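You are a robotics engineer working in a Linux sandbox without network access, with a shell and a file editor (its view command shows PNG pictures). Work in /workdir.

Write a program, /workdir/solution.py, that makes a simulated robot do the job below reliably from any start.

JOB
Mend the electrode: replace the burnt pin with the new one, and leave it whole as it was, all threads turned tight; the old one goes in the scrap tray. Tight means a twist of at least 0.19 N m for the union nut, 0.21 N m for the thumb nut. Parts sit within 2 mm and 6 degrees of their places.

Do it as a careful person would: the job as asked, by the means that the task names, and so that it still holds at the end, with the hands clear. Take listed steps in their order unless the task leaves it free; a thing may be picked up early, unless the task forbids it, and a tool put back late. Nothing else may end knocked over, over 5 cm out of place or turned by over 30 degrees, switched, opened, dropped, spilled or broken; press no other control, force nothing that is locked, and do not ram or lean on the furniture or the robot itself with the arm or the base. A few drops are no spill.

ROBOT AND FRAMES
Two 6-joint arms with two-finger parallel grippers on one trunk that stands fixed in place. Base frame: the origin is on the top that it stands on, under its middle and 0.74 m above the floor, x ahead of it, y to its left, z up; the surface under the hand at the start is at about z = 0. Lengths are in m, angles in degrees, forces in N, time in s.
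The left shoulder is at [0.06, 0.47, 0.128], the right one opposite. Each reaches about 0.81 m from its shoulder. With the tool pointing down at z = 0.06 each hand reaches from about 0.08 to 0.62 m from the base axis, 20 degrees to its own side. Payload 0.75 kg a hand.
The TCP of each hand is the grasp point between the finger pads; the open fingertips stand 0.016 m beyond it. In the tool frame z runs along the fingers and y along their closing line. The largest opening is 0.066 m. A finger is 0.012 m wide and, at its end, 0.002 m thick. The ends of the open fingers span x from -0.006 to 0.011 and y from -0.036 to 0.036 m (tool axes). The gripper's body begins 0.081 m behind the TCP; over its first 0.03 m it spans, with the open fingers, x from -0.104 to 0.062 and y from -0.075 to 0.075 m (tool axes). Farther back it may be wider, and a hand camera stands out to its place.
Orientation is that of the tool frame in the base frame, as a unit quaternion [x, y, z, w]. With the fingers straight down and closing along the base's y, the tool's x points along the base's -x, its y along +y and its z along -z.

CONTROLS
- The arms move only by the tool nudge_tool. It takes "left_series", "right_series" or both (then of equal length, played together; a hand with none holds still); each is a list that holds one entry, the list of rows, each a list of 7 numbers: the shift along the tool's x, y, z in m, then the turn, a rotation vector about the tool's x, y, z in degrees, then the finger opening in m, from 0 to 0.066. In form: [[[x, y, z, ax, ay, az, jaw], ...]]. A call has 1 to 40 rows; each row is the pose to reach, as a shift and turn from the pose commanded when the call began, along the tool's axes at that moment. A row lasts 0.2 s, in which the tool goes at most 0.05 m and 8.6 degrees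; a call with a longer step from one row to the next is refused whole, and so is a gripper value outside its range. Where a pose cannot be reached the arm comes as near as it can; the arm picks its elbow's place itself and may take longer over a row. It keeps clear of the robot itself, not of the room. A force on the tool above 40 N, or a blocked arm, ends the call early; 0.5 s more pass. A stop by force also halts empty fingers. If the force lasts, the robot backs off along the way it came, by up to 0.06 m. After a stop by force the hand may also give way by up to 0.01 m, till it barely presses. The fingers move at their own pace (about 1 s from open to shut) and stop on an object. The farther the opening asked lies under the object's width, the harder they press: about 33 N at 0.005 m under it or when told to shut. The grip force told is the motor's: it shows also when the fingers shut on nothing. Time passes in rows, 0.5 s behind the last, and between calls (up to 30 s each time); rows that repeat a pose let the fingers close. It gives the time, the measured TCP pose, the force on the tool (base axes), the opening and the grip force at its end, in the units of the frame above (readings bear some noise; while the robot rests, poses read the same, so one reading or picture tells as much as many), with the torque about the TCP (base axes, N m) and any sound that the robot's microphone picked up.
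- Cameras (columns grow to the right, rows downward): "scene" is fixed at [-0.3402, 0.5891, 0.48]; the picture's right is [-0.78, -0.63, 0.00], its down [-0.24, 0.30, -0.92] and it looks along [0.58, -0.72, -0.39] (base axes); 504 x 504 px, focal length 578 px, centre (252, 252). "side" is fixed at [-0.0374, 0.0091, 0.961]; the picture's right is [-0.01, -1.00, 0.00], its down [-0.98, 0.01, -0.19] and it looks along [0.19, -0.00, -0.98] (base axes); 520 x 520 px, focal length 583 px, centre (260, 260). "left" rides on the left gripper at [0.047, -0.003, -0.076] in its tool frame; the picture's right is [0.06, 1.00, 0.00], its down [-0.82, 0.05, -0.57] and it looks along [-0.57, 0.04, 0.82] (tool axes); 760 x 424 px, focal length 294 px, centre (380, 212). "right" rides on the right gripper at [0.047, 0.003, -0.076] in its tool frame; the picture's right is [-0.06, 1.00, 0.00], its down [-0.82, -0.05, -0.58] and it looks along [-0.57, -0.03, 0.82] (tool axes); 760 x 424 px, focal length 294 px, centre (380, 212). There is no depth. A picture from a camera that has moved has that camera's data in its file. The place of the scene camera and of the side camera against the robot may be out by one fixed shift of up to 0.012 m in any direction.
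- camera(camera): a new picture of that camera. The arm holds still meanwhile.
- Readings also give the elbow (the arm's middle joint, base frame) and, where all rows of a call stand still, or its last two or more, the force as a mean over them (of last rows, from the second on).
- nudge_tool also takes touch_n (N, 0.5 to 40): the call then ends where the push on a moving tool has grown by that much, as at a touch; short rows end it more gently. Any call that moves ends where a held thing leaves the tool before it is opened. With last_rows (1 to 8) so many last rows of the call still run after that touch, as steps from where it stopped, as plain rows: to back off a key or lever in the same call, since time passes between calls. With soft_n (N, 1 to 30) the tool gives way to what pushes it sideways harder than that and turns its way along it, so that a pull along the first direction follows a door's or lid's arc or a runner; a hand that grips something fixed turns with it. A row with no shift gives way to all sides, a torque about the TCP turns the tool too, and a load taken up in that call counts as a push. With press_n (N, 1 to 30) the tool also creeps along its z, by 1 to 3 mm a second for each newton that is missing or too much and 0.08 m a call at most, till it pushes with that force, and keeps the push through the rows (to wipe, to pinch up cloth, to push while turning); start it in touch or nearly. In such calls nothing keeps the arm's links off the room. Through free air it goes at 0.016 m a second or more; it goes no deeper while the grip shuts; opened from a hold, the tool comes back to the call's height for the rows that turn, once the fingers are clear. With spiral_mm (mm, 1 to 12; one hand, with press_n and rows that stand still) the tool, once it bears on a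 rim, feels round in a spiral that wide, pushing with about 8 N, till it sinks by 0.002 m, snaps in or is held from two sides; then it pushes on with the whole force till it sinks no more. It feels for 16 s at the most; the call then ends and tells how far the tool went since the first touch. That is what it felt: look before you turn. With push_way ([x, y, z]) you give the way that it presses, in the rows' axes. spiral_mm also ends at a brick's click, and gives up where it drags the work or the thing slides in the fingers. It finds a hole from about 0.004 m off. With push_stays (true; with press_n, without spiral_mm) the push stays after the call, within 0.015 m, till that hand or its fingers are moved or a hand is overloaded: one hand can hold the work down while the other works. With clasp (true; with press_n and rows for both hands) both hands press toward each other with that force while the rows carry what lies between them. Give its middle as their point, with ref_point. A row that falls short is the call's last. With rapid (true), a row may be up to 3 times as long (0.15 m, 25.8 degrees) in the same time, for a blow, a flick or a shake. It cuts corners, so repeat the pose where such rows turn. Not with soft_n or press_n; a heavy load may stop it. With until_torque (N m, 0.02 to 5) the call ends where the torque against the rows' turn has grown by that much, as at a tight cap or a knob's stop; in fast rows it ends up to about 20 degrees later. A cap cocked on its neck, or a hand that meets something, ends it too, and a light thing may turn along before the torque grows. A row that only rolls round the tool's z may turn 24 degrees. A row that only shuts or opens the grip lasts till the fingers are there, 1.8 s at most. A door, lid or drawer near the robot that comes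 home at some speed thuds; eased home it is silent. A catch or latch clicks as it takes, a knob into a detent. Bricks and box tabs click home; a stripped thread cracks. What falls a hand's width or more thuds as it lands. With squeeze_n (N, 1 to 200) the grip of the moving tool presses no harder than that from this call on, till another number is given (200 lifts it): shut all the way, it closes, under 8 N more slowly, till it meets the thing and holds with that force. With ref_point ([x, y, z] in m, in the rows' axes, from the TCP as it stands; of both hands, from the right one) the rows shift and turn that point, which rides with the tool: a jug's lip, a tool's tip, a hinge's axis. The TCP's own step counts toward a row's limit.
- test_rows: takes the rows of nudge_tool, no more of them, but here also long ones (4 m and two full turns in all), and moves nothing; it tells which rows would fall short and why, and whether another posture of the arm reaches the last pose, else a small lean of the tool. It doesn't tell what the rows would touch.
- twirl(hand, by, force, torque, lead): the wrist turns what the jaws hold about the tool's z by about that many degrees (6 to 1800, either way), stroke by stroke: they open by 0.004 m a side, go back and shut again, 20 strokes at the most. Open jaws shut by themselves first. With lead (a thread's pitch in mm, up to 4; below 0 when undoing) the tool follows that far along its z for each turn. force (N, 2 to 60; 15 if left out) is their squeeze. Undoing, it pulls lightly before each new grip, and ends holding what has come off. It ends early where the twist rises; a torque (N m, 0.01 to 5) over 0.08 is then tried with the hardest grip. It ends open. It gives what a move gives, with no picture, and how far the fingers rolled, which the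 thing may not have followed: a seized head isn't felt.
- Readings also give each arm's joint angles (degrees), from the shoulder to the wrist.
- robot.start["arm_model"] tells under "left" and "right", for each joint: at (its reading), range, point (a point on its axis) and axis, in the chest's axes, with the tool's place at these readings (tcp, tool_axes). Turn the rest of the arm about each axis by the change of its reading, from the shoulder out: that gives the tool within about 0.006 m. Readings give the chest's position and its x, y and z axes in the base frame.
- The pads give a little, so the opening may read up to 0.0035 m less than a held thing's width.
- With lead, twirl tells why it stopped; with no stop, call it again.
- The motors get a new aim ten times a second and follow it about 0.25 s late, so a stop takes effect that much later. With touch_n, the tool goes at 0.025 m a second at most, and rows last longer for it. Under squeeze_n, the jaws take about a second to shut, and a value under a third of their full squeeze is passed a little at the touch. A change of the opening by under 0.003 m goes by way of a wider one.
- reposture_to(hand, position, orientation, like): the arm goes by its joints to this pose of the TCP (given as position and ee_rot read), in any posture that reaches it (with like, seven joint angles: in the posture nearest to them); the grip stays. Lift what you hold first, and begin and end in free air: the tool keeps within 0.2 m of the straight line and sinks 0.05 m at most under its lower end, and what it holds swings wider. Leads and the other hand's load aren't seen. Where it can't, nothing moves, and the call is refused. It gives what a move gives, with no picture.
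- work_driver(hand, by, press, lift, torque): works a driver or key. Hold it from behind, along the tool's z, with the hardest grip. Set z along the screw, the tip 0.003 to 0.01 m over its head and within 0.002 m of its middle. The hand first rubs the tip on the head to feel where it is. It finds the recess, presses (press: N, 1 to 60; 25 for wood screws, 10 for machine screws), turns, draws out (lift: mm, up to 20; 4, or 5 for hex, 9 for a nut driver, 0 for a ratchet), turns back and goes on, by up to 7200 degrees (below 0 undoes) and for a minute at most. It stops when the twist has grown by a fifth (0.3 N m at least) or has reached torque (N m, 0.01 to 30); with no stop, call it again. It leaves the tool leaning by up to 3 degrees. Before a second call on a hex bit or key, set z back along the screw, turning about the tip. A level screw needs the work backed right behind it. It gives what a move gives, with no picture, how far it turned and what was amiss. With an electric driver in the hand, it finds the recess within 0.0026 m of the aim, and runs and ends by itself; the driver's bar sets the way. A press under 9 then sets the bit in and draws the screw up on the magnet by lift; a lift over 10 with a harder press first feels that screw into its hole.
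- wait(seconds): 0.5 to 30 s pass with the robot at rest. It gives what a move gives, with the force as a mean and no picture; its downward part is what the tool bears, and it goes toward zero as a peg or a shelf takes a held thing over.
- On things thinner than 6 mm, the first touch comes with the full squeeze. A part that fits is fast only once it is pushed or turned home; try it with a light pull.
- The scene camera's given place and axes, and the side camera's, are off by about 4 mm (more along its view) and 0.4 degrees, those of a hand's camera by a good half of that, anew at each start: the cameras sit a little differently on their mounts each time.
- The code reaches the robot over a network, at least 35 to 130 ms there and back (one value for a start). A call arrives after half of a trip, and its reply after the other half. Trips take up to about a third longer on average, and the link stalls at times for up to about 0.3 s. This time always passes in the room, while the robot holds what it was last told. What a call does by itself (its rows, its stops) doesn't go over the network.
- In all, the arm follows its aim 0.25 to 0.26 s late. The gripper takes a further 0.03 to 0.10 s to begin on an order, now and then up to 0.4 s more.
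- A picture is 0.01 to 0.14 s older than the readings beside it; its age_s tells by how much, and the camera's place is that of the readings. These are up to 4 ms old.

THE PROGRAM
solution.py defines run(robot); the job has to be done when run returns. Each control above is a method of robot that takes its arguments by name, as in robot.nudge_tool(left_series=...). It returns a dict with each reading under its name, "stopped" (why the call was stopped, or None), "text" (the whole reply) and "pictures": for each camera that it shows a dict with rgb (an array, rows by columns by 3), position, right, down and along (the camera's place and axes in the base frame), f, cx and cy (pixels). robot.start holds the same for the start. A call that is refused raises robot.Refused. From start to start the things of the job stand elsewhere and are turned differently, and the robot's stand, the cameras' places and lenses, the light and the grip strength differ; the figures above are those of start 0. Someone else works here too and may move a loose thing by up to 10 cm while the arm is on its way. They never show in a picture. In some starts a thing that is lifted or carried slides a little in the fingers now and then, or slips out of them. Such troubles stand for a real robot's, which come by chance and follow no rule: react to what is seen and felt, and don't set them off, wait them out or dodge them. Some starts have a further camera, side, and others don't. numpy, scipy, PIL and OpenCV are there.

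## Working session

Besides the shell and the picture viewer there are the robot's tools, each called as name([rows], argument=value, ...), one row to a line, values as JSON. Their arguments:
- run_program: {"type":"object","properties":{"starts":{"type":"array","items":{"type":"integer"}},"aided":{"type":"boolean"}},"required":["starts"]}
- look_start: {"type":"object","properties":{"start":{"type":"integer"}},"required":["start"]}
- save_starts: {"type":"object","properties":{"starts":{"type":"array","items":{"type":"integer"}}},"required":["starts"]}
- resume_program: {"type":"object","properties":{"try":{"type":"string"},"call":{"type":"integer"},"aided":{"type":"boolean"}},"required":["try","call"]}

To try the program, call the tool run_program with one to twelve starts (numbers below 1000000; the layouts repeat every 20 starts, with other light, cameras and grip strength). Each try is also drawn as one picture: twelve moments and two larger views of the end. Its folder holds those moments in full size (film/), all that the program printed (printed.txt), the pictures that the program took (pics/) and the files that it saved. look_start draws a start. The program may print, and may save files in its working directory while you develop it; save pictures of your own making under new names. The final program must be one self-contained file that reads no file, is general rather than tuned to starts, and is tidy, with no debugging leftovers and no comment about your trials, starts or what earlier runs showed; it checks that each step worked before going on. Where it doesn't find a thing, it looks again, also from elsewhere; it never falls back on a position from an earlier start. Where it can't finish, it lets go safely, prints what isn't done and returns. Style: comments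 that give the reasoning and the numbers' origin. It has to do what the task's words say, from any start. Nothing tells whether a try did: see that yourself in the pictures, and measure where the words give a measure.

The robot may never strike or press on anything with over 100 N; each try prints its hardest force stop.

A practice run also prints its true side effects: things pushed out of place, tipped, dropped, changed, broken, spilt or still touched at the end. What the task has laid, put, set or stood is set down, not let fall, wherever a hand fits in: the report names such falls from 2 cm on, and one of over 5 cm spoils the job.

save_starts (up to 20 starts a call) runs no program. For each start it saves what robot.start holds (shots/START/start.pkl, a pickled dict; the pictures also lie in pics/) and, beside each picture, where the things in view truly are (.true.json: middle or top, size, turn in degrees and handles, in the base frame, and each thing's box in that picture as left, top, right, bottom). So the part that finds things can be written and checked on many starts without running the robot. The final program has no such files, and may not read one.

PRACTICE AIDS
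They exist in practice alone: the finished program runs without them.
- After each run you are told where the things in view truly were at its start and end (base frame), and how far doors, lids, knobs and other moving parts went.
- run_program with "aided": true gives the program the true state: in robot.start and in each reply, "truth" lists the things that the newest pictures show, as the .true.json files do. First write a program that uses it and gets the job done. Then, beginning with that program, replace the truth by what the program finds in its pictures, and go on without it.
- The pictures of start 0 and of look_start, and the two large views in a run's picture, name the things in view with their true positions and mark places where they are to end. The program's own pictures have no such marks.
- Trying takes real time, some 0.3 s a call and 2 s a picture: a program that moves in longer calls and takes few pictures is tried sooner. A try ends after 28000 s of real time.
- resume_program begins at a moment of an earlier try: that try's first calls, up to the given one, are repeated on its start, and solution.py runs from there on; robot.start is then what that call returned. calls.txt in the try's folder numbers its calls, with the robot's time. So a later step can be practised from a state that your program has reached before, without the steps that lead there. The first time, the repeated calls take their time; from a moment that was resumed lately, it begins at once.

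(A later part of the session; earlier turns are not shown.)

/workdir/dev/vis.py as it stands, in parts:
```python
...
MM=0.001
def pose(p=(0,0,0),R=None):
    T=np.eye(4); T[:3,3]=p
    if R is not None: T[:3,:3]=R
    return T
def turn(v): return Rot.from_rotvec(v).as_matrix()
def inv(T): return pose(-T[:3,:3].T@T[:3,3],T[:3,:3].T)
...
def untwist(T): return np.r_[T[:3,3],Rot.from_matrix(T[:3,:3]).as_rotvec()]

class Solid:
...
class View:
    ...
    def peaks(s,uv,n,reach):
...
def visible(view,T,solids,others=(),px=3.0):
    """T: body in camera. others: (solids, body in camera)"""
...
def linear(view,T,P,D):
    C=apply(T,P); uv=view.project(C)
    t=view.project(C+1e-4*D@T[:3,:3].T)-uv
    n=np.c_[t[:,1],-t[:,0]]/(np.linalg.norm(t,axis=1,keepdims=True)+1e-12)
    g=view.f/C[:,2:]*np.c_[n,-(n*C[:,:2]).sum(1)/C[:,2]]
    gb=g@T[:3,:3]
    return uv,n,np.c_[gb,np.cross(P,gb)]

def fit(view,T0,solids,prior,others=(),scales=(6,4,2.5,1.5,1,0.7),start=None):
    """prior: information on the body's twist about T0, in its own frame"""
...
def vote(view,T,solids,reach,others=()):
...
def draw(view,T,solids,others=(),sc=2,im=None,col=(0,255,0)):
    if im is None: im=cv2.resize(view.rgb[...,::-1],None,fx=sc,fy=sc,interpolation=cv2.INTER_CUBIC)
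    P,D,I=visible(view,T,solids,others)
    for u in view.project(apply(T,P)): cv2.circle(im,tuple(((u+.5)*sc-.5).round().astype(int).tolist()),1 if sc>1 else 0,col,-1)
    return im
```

View /tmp/a.png

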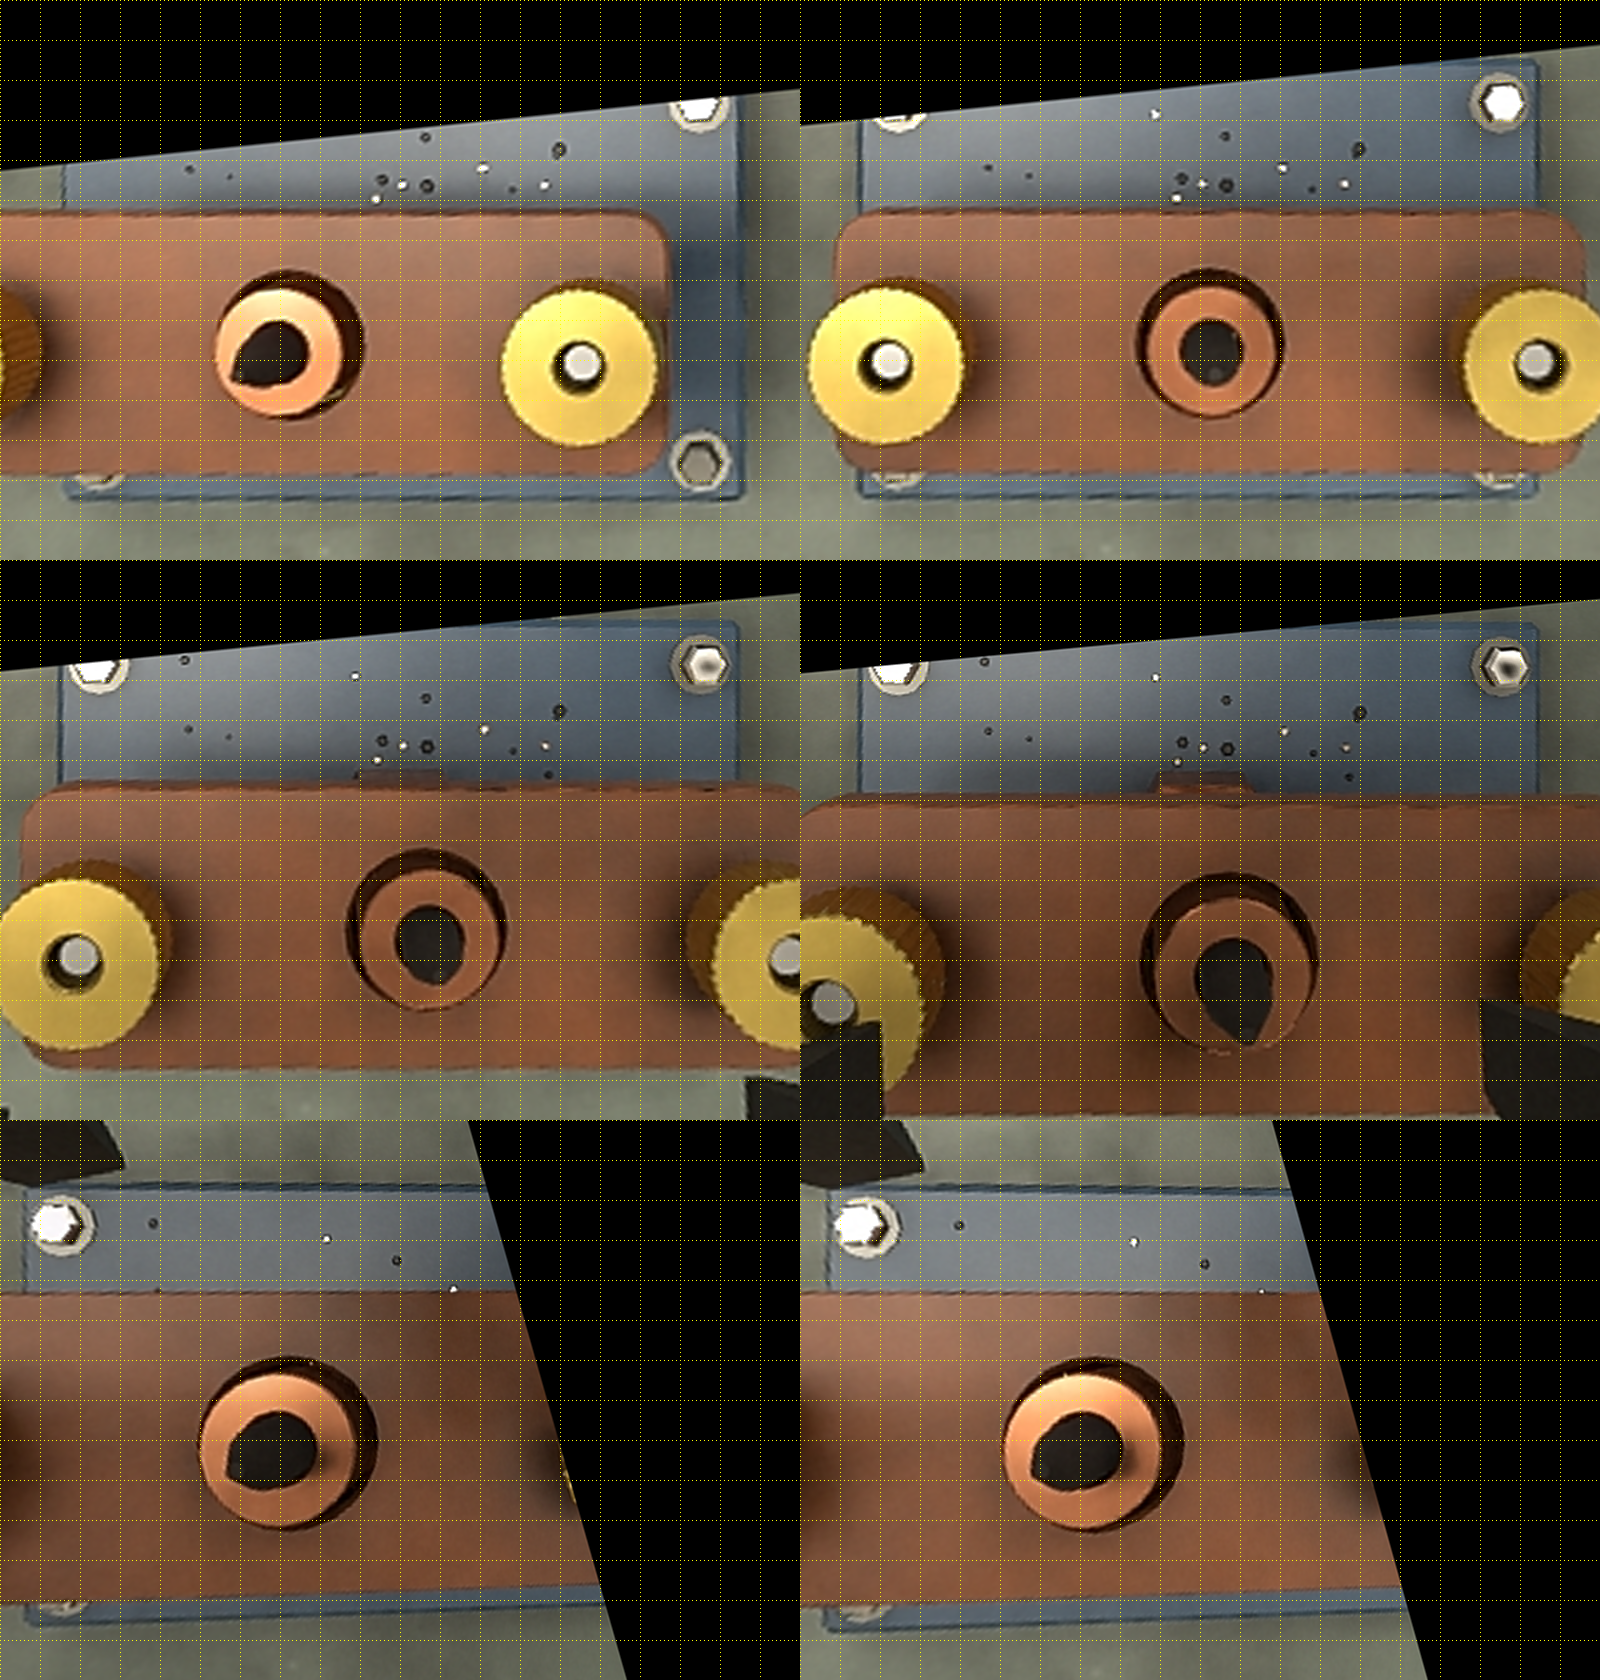

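```bash
cd /workdir/dev; cat > bundle.py <<'EOF'
from vis import *
import copy
def dark(v):
    v.blind=cv2.dilate((cv2.GaussianBlur(v.rgb.max(2),(0,0),2)<36).astype(np.uint8),np.ones((7,7)))>0
def bundle(items,named,sc=0.8,fixed=(),pr=(1.0,1.0)):
    """items: list of (view,T,others,prior); named: dict name->list of solids. Per edge: dr,dz."""
    keys=[(n,e,k) for n in named for e in 'tbsh' if e in named[n][0].edges and (e!='h' or named[n][0].holes) for k in('r','z') if not(e=='s' and k=='z')]
    keys+=[('f','',''),('cx','',''),('cy','','')]
    idx={k:i for i,k in enumerate(keys)}; N=len(keys)
    solids=[];lab=[]
    for n in named:
        for so in named[n]:
            for e in so.edges:
                c=copy.copy(so); c.edges=e; solids.append(c); lab.append((n,e))
    data=[]
    for v,T,others,prior in items:
        P,D,I=visible(v,T,solids,others); uv,n,J=linear(v,T,P,D); G=np.zeros((len(P),N))
        for j,i in enumerate(I):
            nm,e=lab[i]
            o=np.array([D[j,1],-D[j,0],0]) if e!='s' else np.r_[P[j,:2]-solids[i].at,0]
            o/=np.linalg.norm(o)
            G[j,idx[nm,e,'r']]=J[j,:3]@o*MM
            if e!='s': G[j,idx[nm,e,'z']]=J[j,2]*MM
        G[:,-3]=((uv-v.c)*n).sum(1)/v.f; G[:,-2:]=n
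        data.append([J,G,*v.peaks(uv,n,5),np.zeros(6),prior,np.array([keys.index((*lab[i],'r')) for i in I])])
    g=np.zeros(N)
    Pg=np.diag([1e6 if (k in fixed or k[0] in fixed) else 1/(pr[0] if k[2]=='r' else pr[1])**2 for k in keys])
    for s in [1.5,1.2,1.0]+[sc]*12:
        H=Pg.copy(); b=np.zeros(N); keep=[]; cs=np.zeros(N); ns=np.zeros(N); rs=np.zeros(N)
        for d in data:
            J,G,at,st,x,prior,K=d; r=J@x+G@g
            w=st*np.exp(-0.5*((at-r[:,None])/s)**2); S=w.sum(1); goal=(w*at).sum(1)/(S+1e-9); c=S/(S+.15); W=c/(s*s*6)
            A=np.linalg.inv(J.T@(W[:,None]*J)+prior); B=J.T@(W[:,None]*G); a=J.T@(W*goal)
            H+=G.T@(W[:,None]*G)-B.T@A@B; b+=G.T@(W*goal)-B.T@A@a; keep.append((A,B,a))
            np.add.at(cs,K,c); np.add.at(ns,K,1); np.add.at(rs,K,c*(goal-r)**2)
        g=np.linalg.solve(H,b)
        for d,(A,B,a) in zip(data,keep): d[4]=A@(a-B@g)
    sd=np.sqrt(np.diag(np.linalg.inv(H)))
    for i,k in enumerate(keys):
        if k[2]=='z': continue
        z=f'dz {g[i+1]:+.2f}±{sd[i+1]:.2f}' if i+1<N and keys[i+1][2]=='z' else ' '*13
        print(f'{k[0]:8s}{k[1]:2s} dr {g[i]:+.2f}±{sd[i]:.2f} {z} n {ns[i]:.0f} hit {cs[i]/max(ns[i],1):.2f} rms {np.sqrt(rs[i]/max(cs[i],1)):.2f}')
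EOF
cat > a3.py <<'EOF'
from bundle import *
import pickle,sys
B=[(x,y) for x in(-75,75) for y in(-45,45)]
M=dict(guard=[Solid(72,82,7,core=(65,18),holes=[(0,0,13)],edges='tbh')],
nuts=[Solid(87,100,14,at=(x,0),holes=[(0,0,4.7)]) for x in(-58,58)],
face=[Solid(70,88,11,holes=[(0,0,5.5)],edges='th')],
plate=[Solid(0,10,1,core=(84,54),edges='tb')],
washer=[Solid(10,11,7.5,at=b,edges='t') for b in B],
post=[Solid(10,72,8,at=(x,0),edges='bs') for x in(-58,58)],
stud=[Solid(72,98,3,at=(x,0),edges='t') for x in(-58,58)])
S=sum(M.values(),[])
items=[];res={}
for run,x in (('003_start0',.15),('003_start1',.10)):
  log,rec,pics,am=pickle.load(open(f'../runs/{run}/log.pkl','rb'))
  J=pose([x,0,0],turn([0,0,-np.pi/2]))
  for h,tag,p,r,cmd in pics:
    if tag!='jig': continue
    v=View(p); dark(v)
    T0=inv(v.read)@J
    try: T1,s=vote(v,T0,S,40)
    except Exception as e: continue
    pr=np.diag([1/.01**2]*3+[1/.05**2]*3)
    T,H,q,n=fit(v,T1,S,pr)
    Cw=J@inv(T); d=untwist(Cw@inv(v.read))
    print(h,r[h+'_position'],round(s,2),round(q,2),n,'cam err',(Cw[:3,3]-v.read[:3,3])*1000,np.degrees(d[3:]))
    del v.maps
    if n>300 and q>0.5: items.append((v,T,(),pr)); res.setdefault((run,h),[]).append((r,v.read,Cw,H,T,cmd))
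pickle.dump(res,open('/tmp/res.pkl','wb'))
bundle(items,M,fixed=[('guard','t','z')])
cv2.imwrite('/tmp/a.png',np.vstack([draw(items[i][0],items[i][1],S)[:500] for i in(3,9,30)]))
EOF
time python3 a3.py
```

```text
right [0.1479, -0.203, 0.2484] 0.67 0.76 464 cam err [-5.17  6.87 -1.17] [ 1.32 -1.4  -2.36]
right [0.1505, -0.1037, 0.2481] 0.74 0.8 572 cam err [-5.6   6.98 -2.68] [ 1.62 -1.2  -2.27]
right [0.1514, -0.0022, 0.249] 0.73 0.77 542 cam err [-5.89  6.99 -2.8 ] [ 1.78 -1.05 -2.42]
right [0.1705, -0.0568, 0.1541] 0.53 0.7 662 cam err [-8.    8.79 -2.15] [ 0.66 -2.   -2.32]
right [0.1513, -0.0009, 0.148] 0.63 0.72 653 cam err [-7.35  5.09 -3.12] [ 2.23 -1.48 -1.9 ]
right [0.1518, 0.058, 0.1478] 0.58 0.68 792 cam err [-7.51  6.97 -3.53] [ 1.72 -1.44 -2.15]
right [0.1492, 0.0048, 0.1899] 0.69 0.73 638 cam err [-7.86  6.24 -3.31] [ 1.86 -1.48 -2.14]
right [0.1504, 0.0023, 0.1425] 0.63 0.72 662 cam err [-7.47  4.94 -3.31] [ 2.19 -1.52 -1.87]
right [0.1506, 0.0015, 0.141] 0.59 0.62 699 cam err [-5.59  7.46 -2.83] [ 0.96 -0.2  -2.2 ]
right [0.1503, 0.0009, 0.1413] 0.64 0.72 578 cam err [-9.71  1.44 -4.68] [ 2.2  -1.77 -1.91]
right [0.1507, 0.0006, 0.1413] 0.69 0.7 657 cam err [-8.01  3.53 -2.95] [ 0.94 -1.58 -2.12]
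right [0.1509, -0.0001, 0.1419] 0.64 0.7 716 cam err [-5.12  2.52 -1.49] [ 1.04 -1.49 -2.06]
right [0.1516, 0.0009, 0.1427] 0.63 0.72 598 cam err [-7.78  1.05 -2.68] [ 1.9  -0.85 -1.97]
right [0.1512, 0.0, 0.1426] 0.63 0.69 691 cam err [-7.29  4.72 -3.  ] [ 2.29 -1.47 -1.84]
right [0.1508, -0.0002, 0.1431] 0.62 0.61 735 cam err [-3.49  3.77 -0.41] [ 2.6  -0.54 -1.61]
right [0.1513, 0.0004, 0.1435] 0.66 0.74 646 cam err [-4.05  5.17 -2.11] [ 1.54 -1.76 -2.12]
right [0.2087, -0.0008, 0.1512] 0.5 0.79 360 cam err [-5.31  6.3  -3.5 ] [ 1.6  -1.35 -2.16]
right [0.2107, 0.0013, 0.1057] 0.37 0.74 441 cam err [-5.51  6.53 -3.57] [ 1.49 -1.28 -2.  ]
right [0.2119, -0.1471, 0.1572] 0.66 0.83 165 cam err [-4.02  4.76  1.31] [ 0.81 -1.25 -2.  ]
left [0.1487, 0.2028, 0.2478] 0.76 0.77 508 cam err [-0.7   1.94  0.06] [-1.67  0.95 -0.68]
left [0.1507, 0.1014, 0.2502] 0.84 0.78 574 cam err [-0.24  1.93 -0.32] [-1.82  1.13 -0.7 ]
left [0.1517, 0.0009, 0.2513] 0.94 0.78 548 cam err [1.03 2.98 0.63] [-2.02  1.31 -0.98]
left [0.1696, 0.057, 0.1545] 0.8 0.74 737 cam err [-0.8   1.04 -0.45] [-1.8   1.01 -0.45]
left [0.1512, 0.0024, 0.1514] 0.87 0.7 635 cam err [-1.28  2.37  0.19] [-2.22  1.04 -0.7 ]
left [0.1487, -0.0575, 0.1524] 0.89 0.72 680 cam err [0.88 2.62 2.31] [-2.36  2.02 -0.88]
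left [0.1489, -0.002, 0.1922] 0.92 0.71 688 cam err [-3.05  0.58 -0.15] [-1.65  0.34 -0.66]
left [0.1492, -0.001, 0.1463] 0.86 0.68 632 cam err [0.62 2.19 0.93] [-2.24  1.82 -0.62]
left [0.1499, -0.0008, 0.145] 0.84 0.67 652 cam err [ 2.48 -3.1   0.53] [-1.08  1.94 -0.34]
left [0.1494, 0.0003, 0.1451] 0.86 0.74 567 cam err [ 0.24 -2.84 -2.74] [-2.01  0.75 -0.69]
left [0.1506, 0.0004, 0.1454] 0.75 0.74 632 cam err [-2.95 -6.25 -2.95] [-1.71  0.54 -0.55]
left [0.1507, -0.0004, 0.1454] 0.64 0.71 617 cam err [-5.55 -6.32 -1.49] [-1.59  0.69 -0.71]
left [0.1508, -0.0003, 0.1451] 0.86 0.75 542 cam err [-0.11 -2.34 -2.67] [-2.06  0.72 -0.69]
left [0.1504, -0.0001, 0.1455] 0.87 0.71 605 cam err [-1.26  2.24 -0.2 ] [-2.2   0.98 -0.69]
left [0.1504, -0.0, 0.1456] 0.87 0.72 626 cam err [-1.12  4.3   2.46] [-2.78  2.12 -1.01]
left [0.1504, -0.0001, 0.1458] 0.8 0.77 597 cam err [-5.7   1.15 -0.2 ] [-1.99  0.96 -0.6 ]
left [0.2089, 0.0008, 0.151] 0.96 0.81 343 cam err [ 0.27  1.24 -1.04] [-1.82  1.02 -0.66]
left [0.21, -0.0014, 0.1051] 0.93 0.77 432 cam err [-0.62 -0.38 -0.3 ] [-1.44  0.9  -0.5 ]
left [0.2102, 0.1467, 0.1561] 0.83 0.81 193 cam err [-2.98  1.69  4.  ] [-1.05 -0.14 -0.4 ]
right [0.1482, -0.2022, 0.2503] 0.85 0.8 148 cam err [ 0.19 -0.09 -2.25] [-0.25 -1.02  0.17]
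right [0.0975, -0.1008, 0.2491] 0.89 0.77 555 cam err [ 4.24  0.12 -3.49] [0.   0.14 0.02]
right [0.1002, 0.001, 0.249] 0.89 0.78 518 cam err [ 4.39 -0.86 -3.81] [0.27 0.2  0.02]
right [0.1198, -0.0568, 0.1543] 0.65 0.69 546 cam err [ 3.72  1.98 -2.42] [-0.96  0.2  -0.21]
right [0.1017, -0.001, 0.1503] 0.71 0.73 609 cam err [ 1.51 -0.48 -4.9 ] [ 0.08 -0.73  0.03]
right [0.0999, 0.0576, 0.1489] 0.73 0.72 664 cam err [ 3.15 -2.06 -2.93] [0.75 0.02 0.15]
right [0.0998, 0.0036, 0.1921] 0.83 0.75 626 cam err [ 3.84 -1.56 -3.69] [0.46 0.13 0.12]
right [0.1004, 0.0003, 0.1429] 0.7 0.72 579 cam err [ 1.58 -0.33 -4.9 ] [-0.02 -0.79  0.  ]
right [0.1004, 0.0003, 0.1431] 0.72 0.68 563 cam err [ 4.76  6.09 -2.45] [-1.2   0.84 -0.46]
right [0.1003, 0.0003, 0.1445] 0.81 0.68 611 cam err [ 0.84  6.81 -3.98] [-0.63 -0.04 -0.19]
right [0.1001, 0.0007, 0.1454] 0.81 0.69 716 cam err [-3.1   5.68 -4.54] [-0.16 -0.24 -0.06]
right [0.1014, 0.0003, 0.146] 0.65 0.69 646 cam err [-5.72  2.14 -3.66] [-0.08 -0.52 -0.01]
right [0.1012, -0.0001, 0.1465] 0.81 0.7 589 cam err [ 0.8   6.85 -4.05] [-0.65 -0.07 -0.2 ]
right [0.1007, 0.0001, 0.1463] 0.71 0.72 602 cam err [ 1.71 -0.15 -4.84] [-0.03 -0.66  0.  ]
right [0.1006, 0.0007, 0.1462] 0.77 0.7 645 cam err [ 2.27 -5.42 -3.49] [0.83 0.29 0.28]
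right [0.1012, 0.0002, 0.1464] 0.84 0.71 589 cam err [-1.12 -1.73 -3.26] [-0.22  0.11  0.03]
right [0.1593, -0.001, 0.1499] 0.72 0.79 275 cam err [ 3.42 -2.58 -5.24] [ 0.49 -0.13  0.09]
right [0.1598, 0.0009, 0.1049] 0.54 0.78 365 cam err [ 3.91 -0.58 -3.6 ] [0.14 0.07 0.05]
right [0.1612, -0.1455, 0.1565] 0.75 0.75 157 cam err [ 3.73 -1.83 -1.29] [-0.4   0.15 -0.19]
left [0.1495, 0.2021, 0.248] 0.64 0.79 119 cam err [-3.    4.32  3.44] [ 1.54 -1.7   1.71]
left [0.1003, 0.1023, 0.2502] 0.78 0.77 553 cam err [2.8  1.8  2.88] [ 1.41 -0.62  1.65]
left [0.0997, 0.0028, 0.2508] 0.84 0.78 506 cam err [3.19 3.08 2.89] [ 1.1  -0.48  1.74]
left [0.1185, 0.0591, 0.1522] 0.71 0.67 598 cam err [1.53 1.43 2.16] [ 1.48 -0.76  1.39]
left [0.0985, 0.0026, 0.1499] 0.82 0.7 638 cam err [0.81 3.48 2.41] [ 0.88 -0.96  1.3 ]
left [0.1015, -0.0586, 0.1496] 0.73 0.69 645 cam err [0.99 3.87 4.18] [ 0.58 -0.61  1.45]
left [0.0997, -0.0045, 0.1929] 0.85 0.72 613 cam err [2.52 3.18 2.92] [ 1.03 -0.62  1.5 ]
left [0.0998, -0.002, 0.1464] 0.82 0.72 608 cam err [0.66 2.91 2.57] [ 0.99 -0.94  1.32]
left [0.1006, -0.0015, 0.1462] 0.83 0.71 645 cam err [ 2.72 -0.62  5.02] [ 2.29 -0.47  1.78]
left [0.1009, -0.0008, 0.1444] 0.81 0.7 610 cam err [3.89 2.   3.8 ] [ 1.39 -0.68  1.41]
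left [0.0999, -0.0003, 0.1426] 0.67 0.72 729 cam err [4.88 1.39 3.94] [ 1.08 -0.57  1.38]
left [0.1012, 0.0, 0.1433] 0.54 0.72 688 cam err [ 2.1  -1.82  5.  ] [ 1.65 -1.78  1.34]
left [0.1005, 0.0002, 0.1437] 0.82 0.72 590 cam err [4.15 1.64 4.21] [ 1.53 -0.63  1.41]
left [0.0996, 0.0003, 0.1435] 0.8 0.71 631 cam err [0.92 3.52 2.54] [ 0.83 -0.94  1.23]
left [0.1003, 0.0005, 0.1441] 0.77 0.71 630 cam err [1.29 2.01 2.47] [ 0.79 -0.56  1.24]
left [0.1003, 0.0002, 0.1446] 0.76 0.7 561 cam err [ 2.61 -1.06  2.32] [ 1.32 -0.3   1.43]
left [0.1591, 0.0, 0.1502] 0.76 0.79 272 cam err [0.63 3.54 1.09] [ 1.1  -0.79  1.37]
left [0.1588, 0.0014, 0.1056] 0.71 0.77 363 cam err [0.8  1.88 2.62] [ 1.24 -0.57  1.19]
left [0.1577, 0.1457, 0.1584] 0.73 0.82 150 cam err [-1.6   3.04  5.68] [ 2.05 -1.6   1.46]
guard   t  dr -0.05±0.02 dz -0.00±0.00 n 10924 hit 0.82 rms 0.44
guard   b  dr -0.10±0.04 dz -0.24±0.29 n 3280 hit 0.80 rms 0.48
guard   h  dr +1.23±0.02 dz +0.69±0.12 n 2081 hit 0.84 rms 0.34
nuts    t  dr -0.29±0.01 dz +0.28±0.06 n 5601 hit 0.85 rms 0.34
nuts    b  dr -0.23±0.03 dz +1.54±0.11 n 2745 hit 0.81 rms 0.39
nuts    s  dr -0.30±0.02               n 1596 hit 0.78 rms 0.62
nuts    h  dr -0.28±0.02 dz -0.29±0.07 n 1916 hit 0.85 rms 0.48
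face    t  dr +0.96±0.02 dz -0.24±0.09 n 2743 hit 0.86 rms 0.33
face    h  dr +0.42±0.06 dz +1.28±0.29 n 324 hit 0.76 rms 0.49
plate   t  dr +0.40±0.06 dz +0.62±0.19 n 6034 hit 0.81 rms 0.39
plate   b  dr +0.60±0.12 dz +1.19±0.75 n 265 hit 0.86 rms 0.31
washer  t  dr -0.12±0.03 dz +1.02±0.15 n 1912 hit 0.79 rms 0.58
post    b  dr -0.44±0.41 dz +0.08±0.93 n 27 hit 0.74 rms 0.43
post    s  dr +0.11±0.25               n 45 hit 0.77 rms 0.26
stud    t  dr -0.03±0.03 dz -0.65±0.09 n 1225 hit 0.80 rms 0.43
f          dr -2.21±0.44               n 0 hit 0.00 rms 0.00
cx         dr +0.23±0.24               n 0 hit 0.00 rms 0.00
cy         dr -3.21±0.41               n 0 hit 0.00 rms 0.00
real	0m21.684s
user	0m20.827s
sys	0m1.076s
```

View /tmp/a.png

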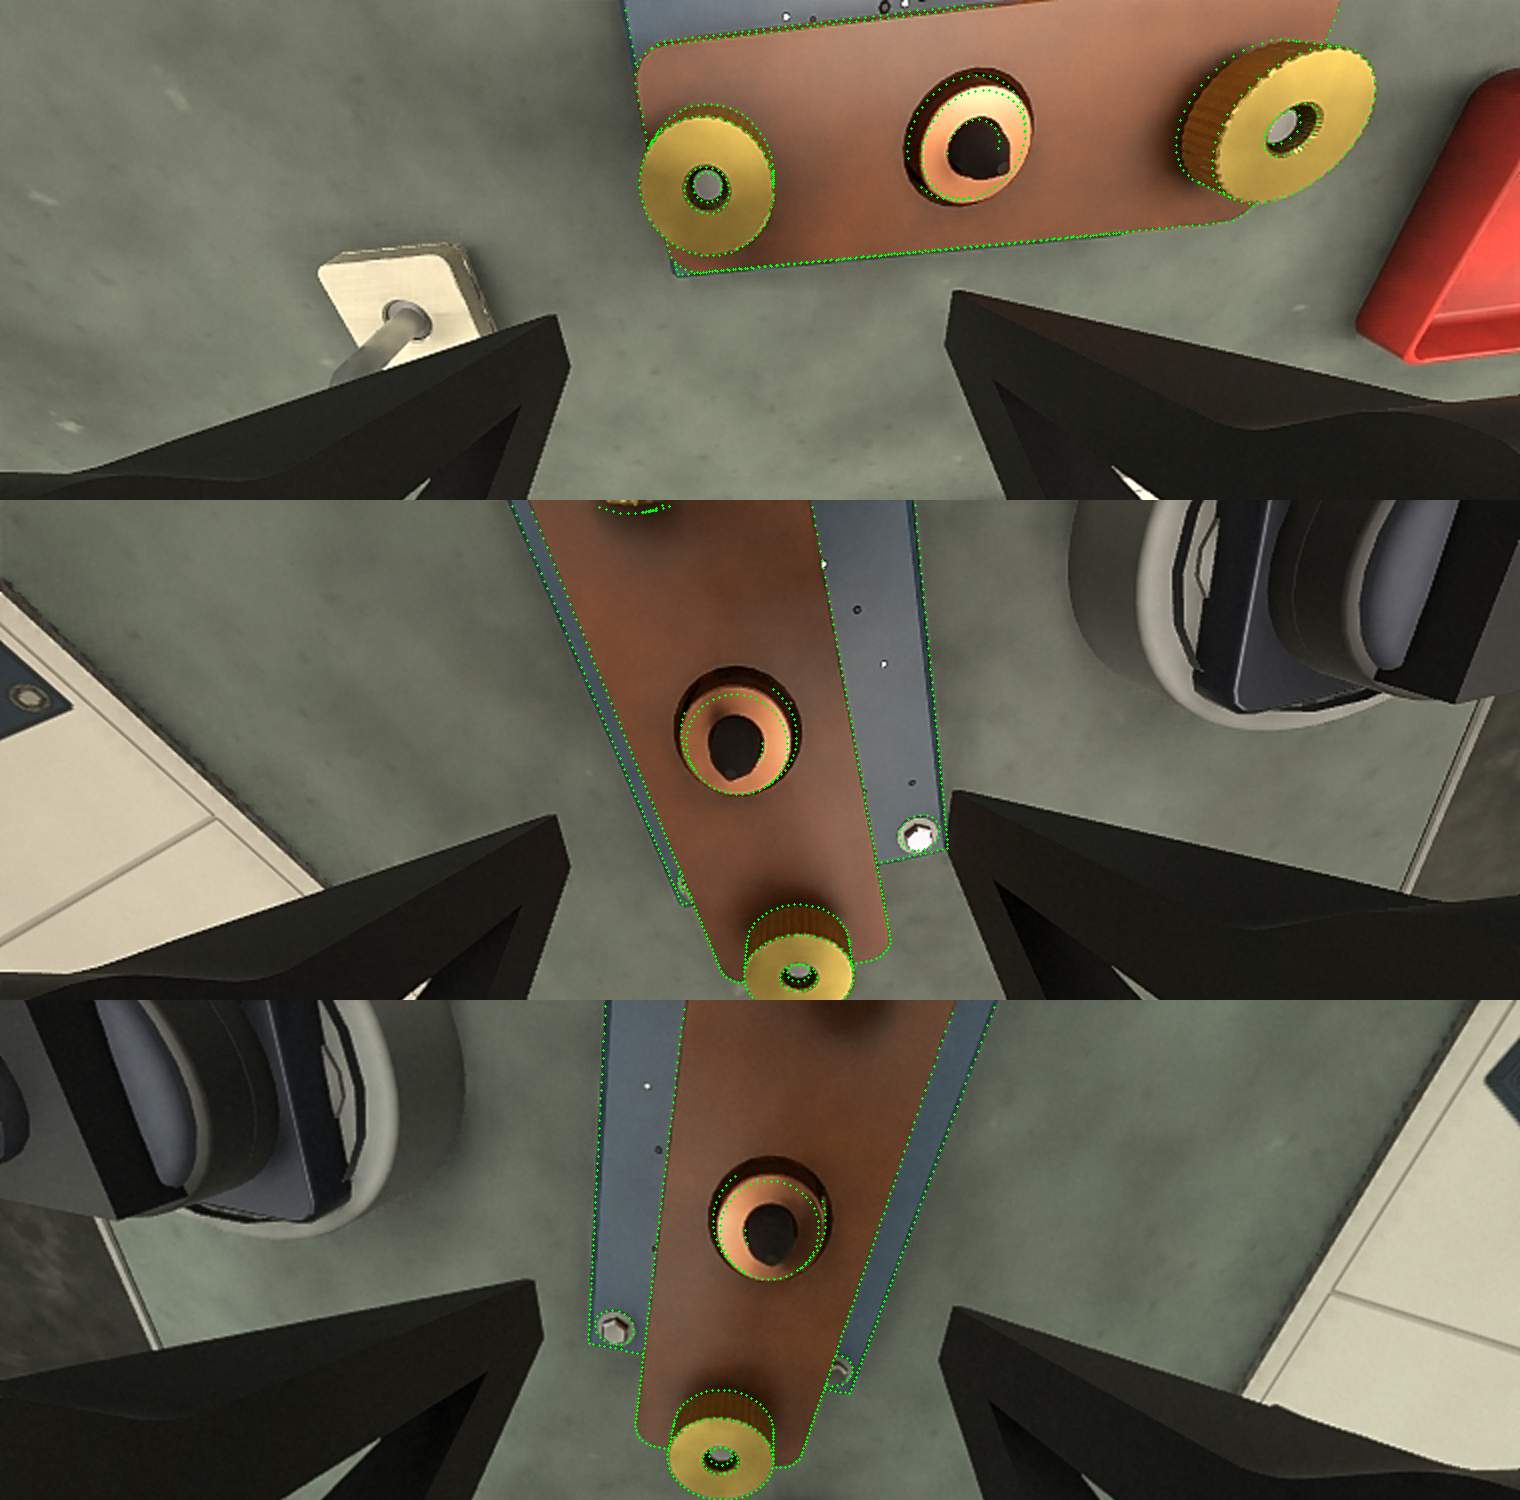

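```bash
cd /workdir/dev; python3 - <<'EOF'
import re
s=open('a3.py').read()
s=s.replace("holes=[(0,0,13)]","holes=[(0,0,14.2)]").replace("Solid(87,100,14,at=(x,0),holes=[(0,0,4.7)])","Solid(88,100,13.75,at=(x,0),holes=[(0,0,4.5)])").replace("Solid(70,88,11,holes=[(0,0,5.5)],edges='th')","Solid(70,88,12,holes=[(0,0,5.5)],edges='th')").replace("Solid(10,11,7.5","Solid(10,11.5,7.4").replace("Solid(72,98,3,","Solid(72,97,3,")
s=s.replace("    print(h,r[h","    if 0:print(h,r[h").replace("fixed=[('guard','t','z')])","fixed=[('guard','t','z')]); print(); bundle(items,M,fixed=[('guard','t','z'),'f','cx','cy'])")
open('a3.py','w').write(s)
EOF
python3 a3.py
```

```text
guard   t  dr -0.04±0.02 dz -0.00±0.00 n 10953 hit 0.82 rms 0.45
guard   b  dr -0.10±0.04 dz -0.20±0.29 n 3277 hit 0.80 rms 0.48
guard   h  dr +0.04±0.02 dz +0.61±0.11 n 2518 hit 0.87 rms 0.35
nuts    t  dr -0.04±0.01 dz +0.25±0.06 n 5484 hit 0.86 rms 0.33
nuts    b  dr +0.05±0.03 dz +0.55±0.11 n 2703 hit 0.81 rms 0.39
nuts    s  dr -0.08±0.02               n 1425 hit 0.79 rms 0.61
nuts    h  dr -0.07±0.02 dz -0.31±0.08 n 1851 hit 0.85 rms 0.48
face    t  dr -0.05±0.02 dz -0.17±0.10 n 2659 hit 0.86 rms 0.31
face    h  dr +0.45±0.07 dz +1.38±0.31 n 290 hit 0.76 rms 0.53
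plate   t  dr +0.60±0.06 dz +0.06±0.19 n 6045 hit 0.81 rms 0.37
plate   b  dr +0.74±0.12 dz +1.07±0.74 n 268 hit 0.86 rms 0.28
washer  t  dr -0.02±0.03 dz +0.48±0.15 n 1908 hit 0.79 rms 0.57
post    b  dr -0.36±0.40 dz +0.03±0.93 n 27 hit 0.75 rms 0.40
post    s  dr +0.13±0.24               n 47 hit 0.75 rms 0.24
stud    t  dr +0.04±0.03 dz +0.14±0.10 n 1085 hit 0.84 rms 0.30
f          dr -2.45±0.44               n 0 hit 0.00 rms 0.00
cx         dr +0.27±0.24               n 0 hit 0.00 rms 0.00
cy         dr -3.27±0.42               n 0 hit 0.00 rms 0.00

guard   t  dr -0.08±0.01 dz -0.00±0.00 n 10953 hit 0.81 rms 0.46
guard   b  dr -0.15±0.04 dz -0.21±0.29 n 3277 hit 0.80 rms 0.48
guard   h  dr +0.02±0.02 dz +0.66±0.11 n 2518 hit 0.87 rms 0.35
nuts    t  dr -0.05±0.01 dz +0.39±0.06 n 5484 hit 0.86 rms 0.33
nuts    b  dr +0.04±0.03 dz +0.58±0.11 n 2703 hit 0.81 rms 0.39
nuts    s  dr -0.09±0.02               n 1425 hit 0.79 rms 0.61
nuts    h  dr -0.08±0.02 dz -0.18±0.07 n 1851 hit 0.85 rms 0.48
face    t  dr -0.06±0.02 dz -0.13±0.09 n 2659 hit 0.86 rms 0.32
face    h  dr +0.44±0.07 dz +1.41±0.31 n 290 hit 0.76 rms 0.53
plate   t  dr +0.44±0.06 dz -0.22±0.18 n 6045 hit 0.81 rms 0.39
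plate   b  dr +0.58±0.12 dz +0.76±0.74 n 268 hit 0.86 rms 0.27
washer  t  dr -0.01±0.03 dz -0.04±0.13 n 1908 hit 0.78 rms 0.63
post    b  dr -0.37±0.40 dz +0.02±0.93 n 27 hit 0.75 rms 0.40
post    s  dr +0.10±0.24               n 47 hit 0.76 rms 0.20
stud    t  dr +0.03±0.03 dz +0.25±0.10 n 1085 hit 0.84 rms 0.31
f          dr -0.00±0.00               n 0 hit 0.00 rms 0.00
cx         dr +0.00±0.00               n 0 hit 0.00 rms 0.00
cy         dr -0.00±0.00               n 0 hit 0.00 rms 0.00
```

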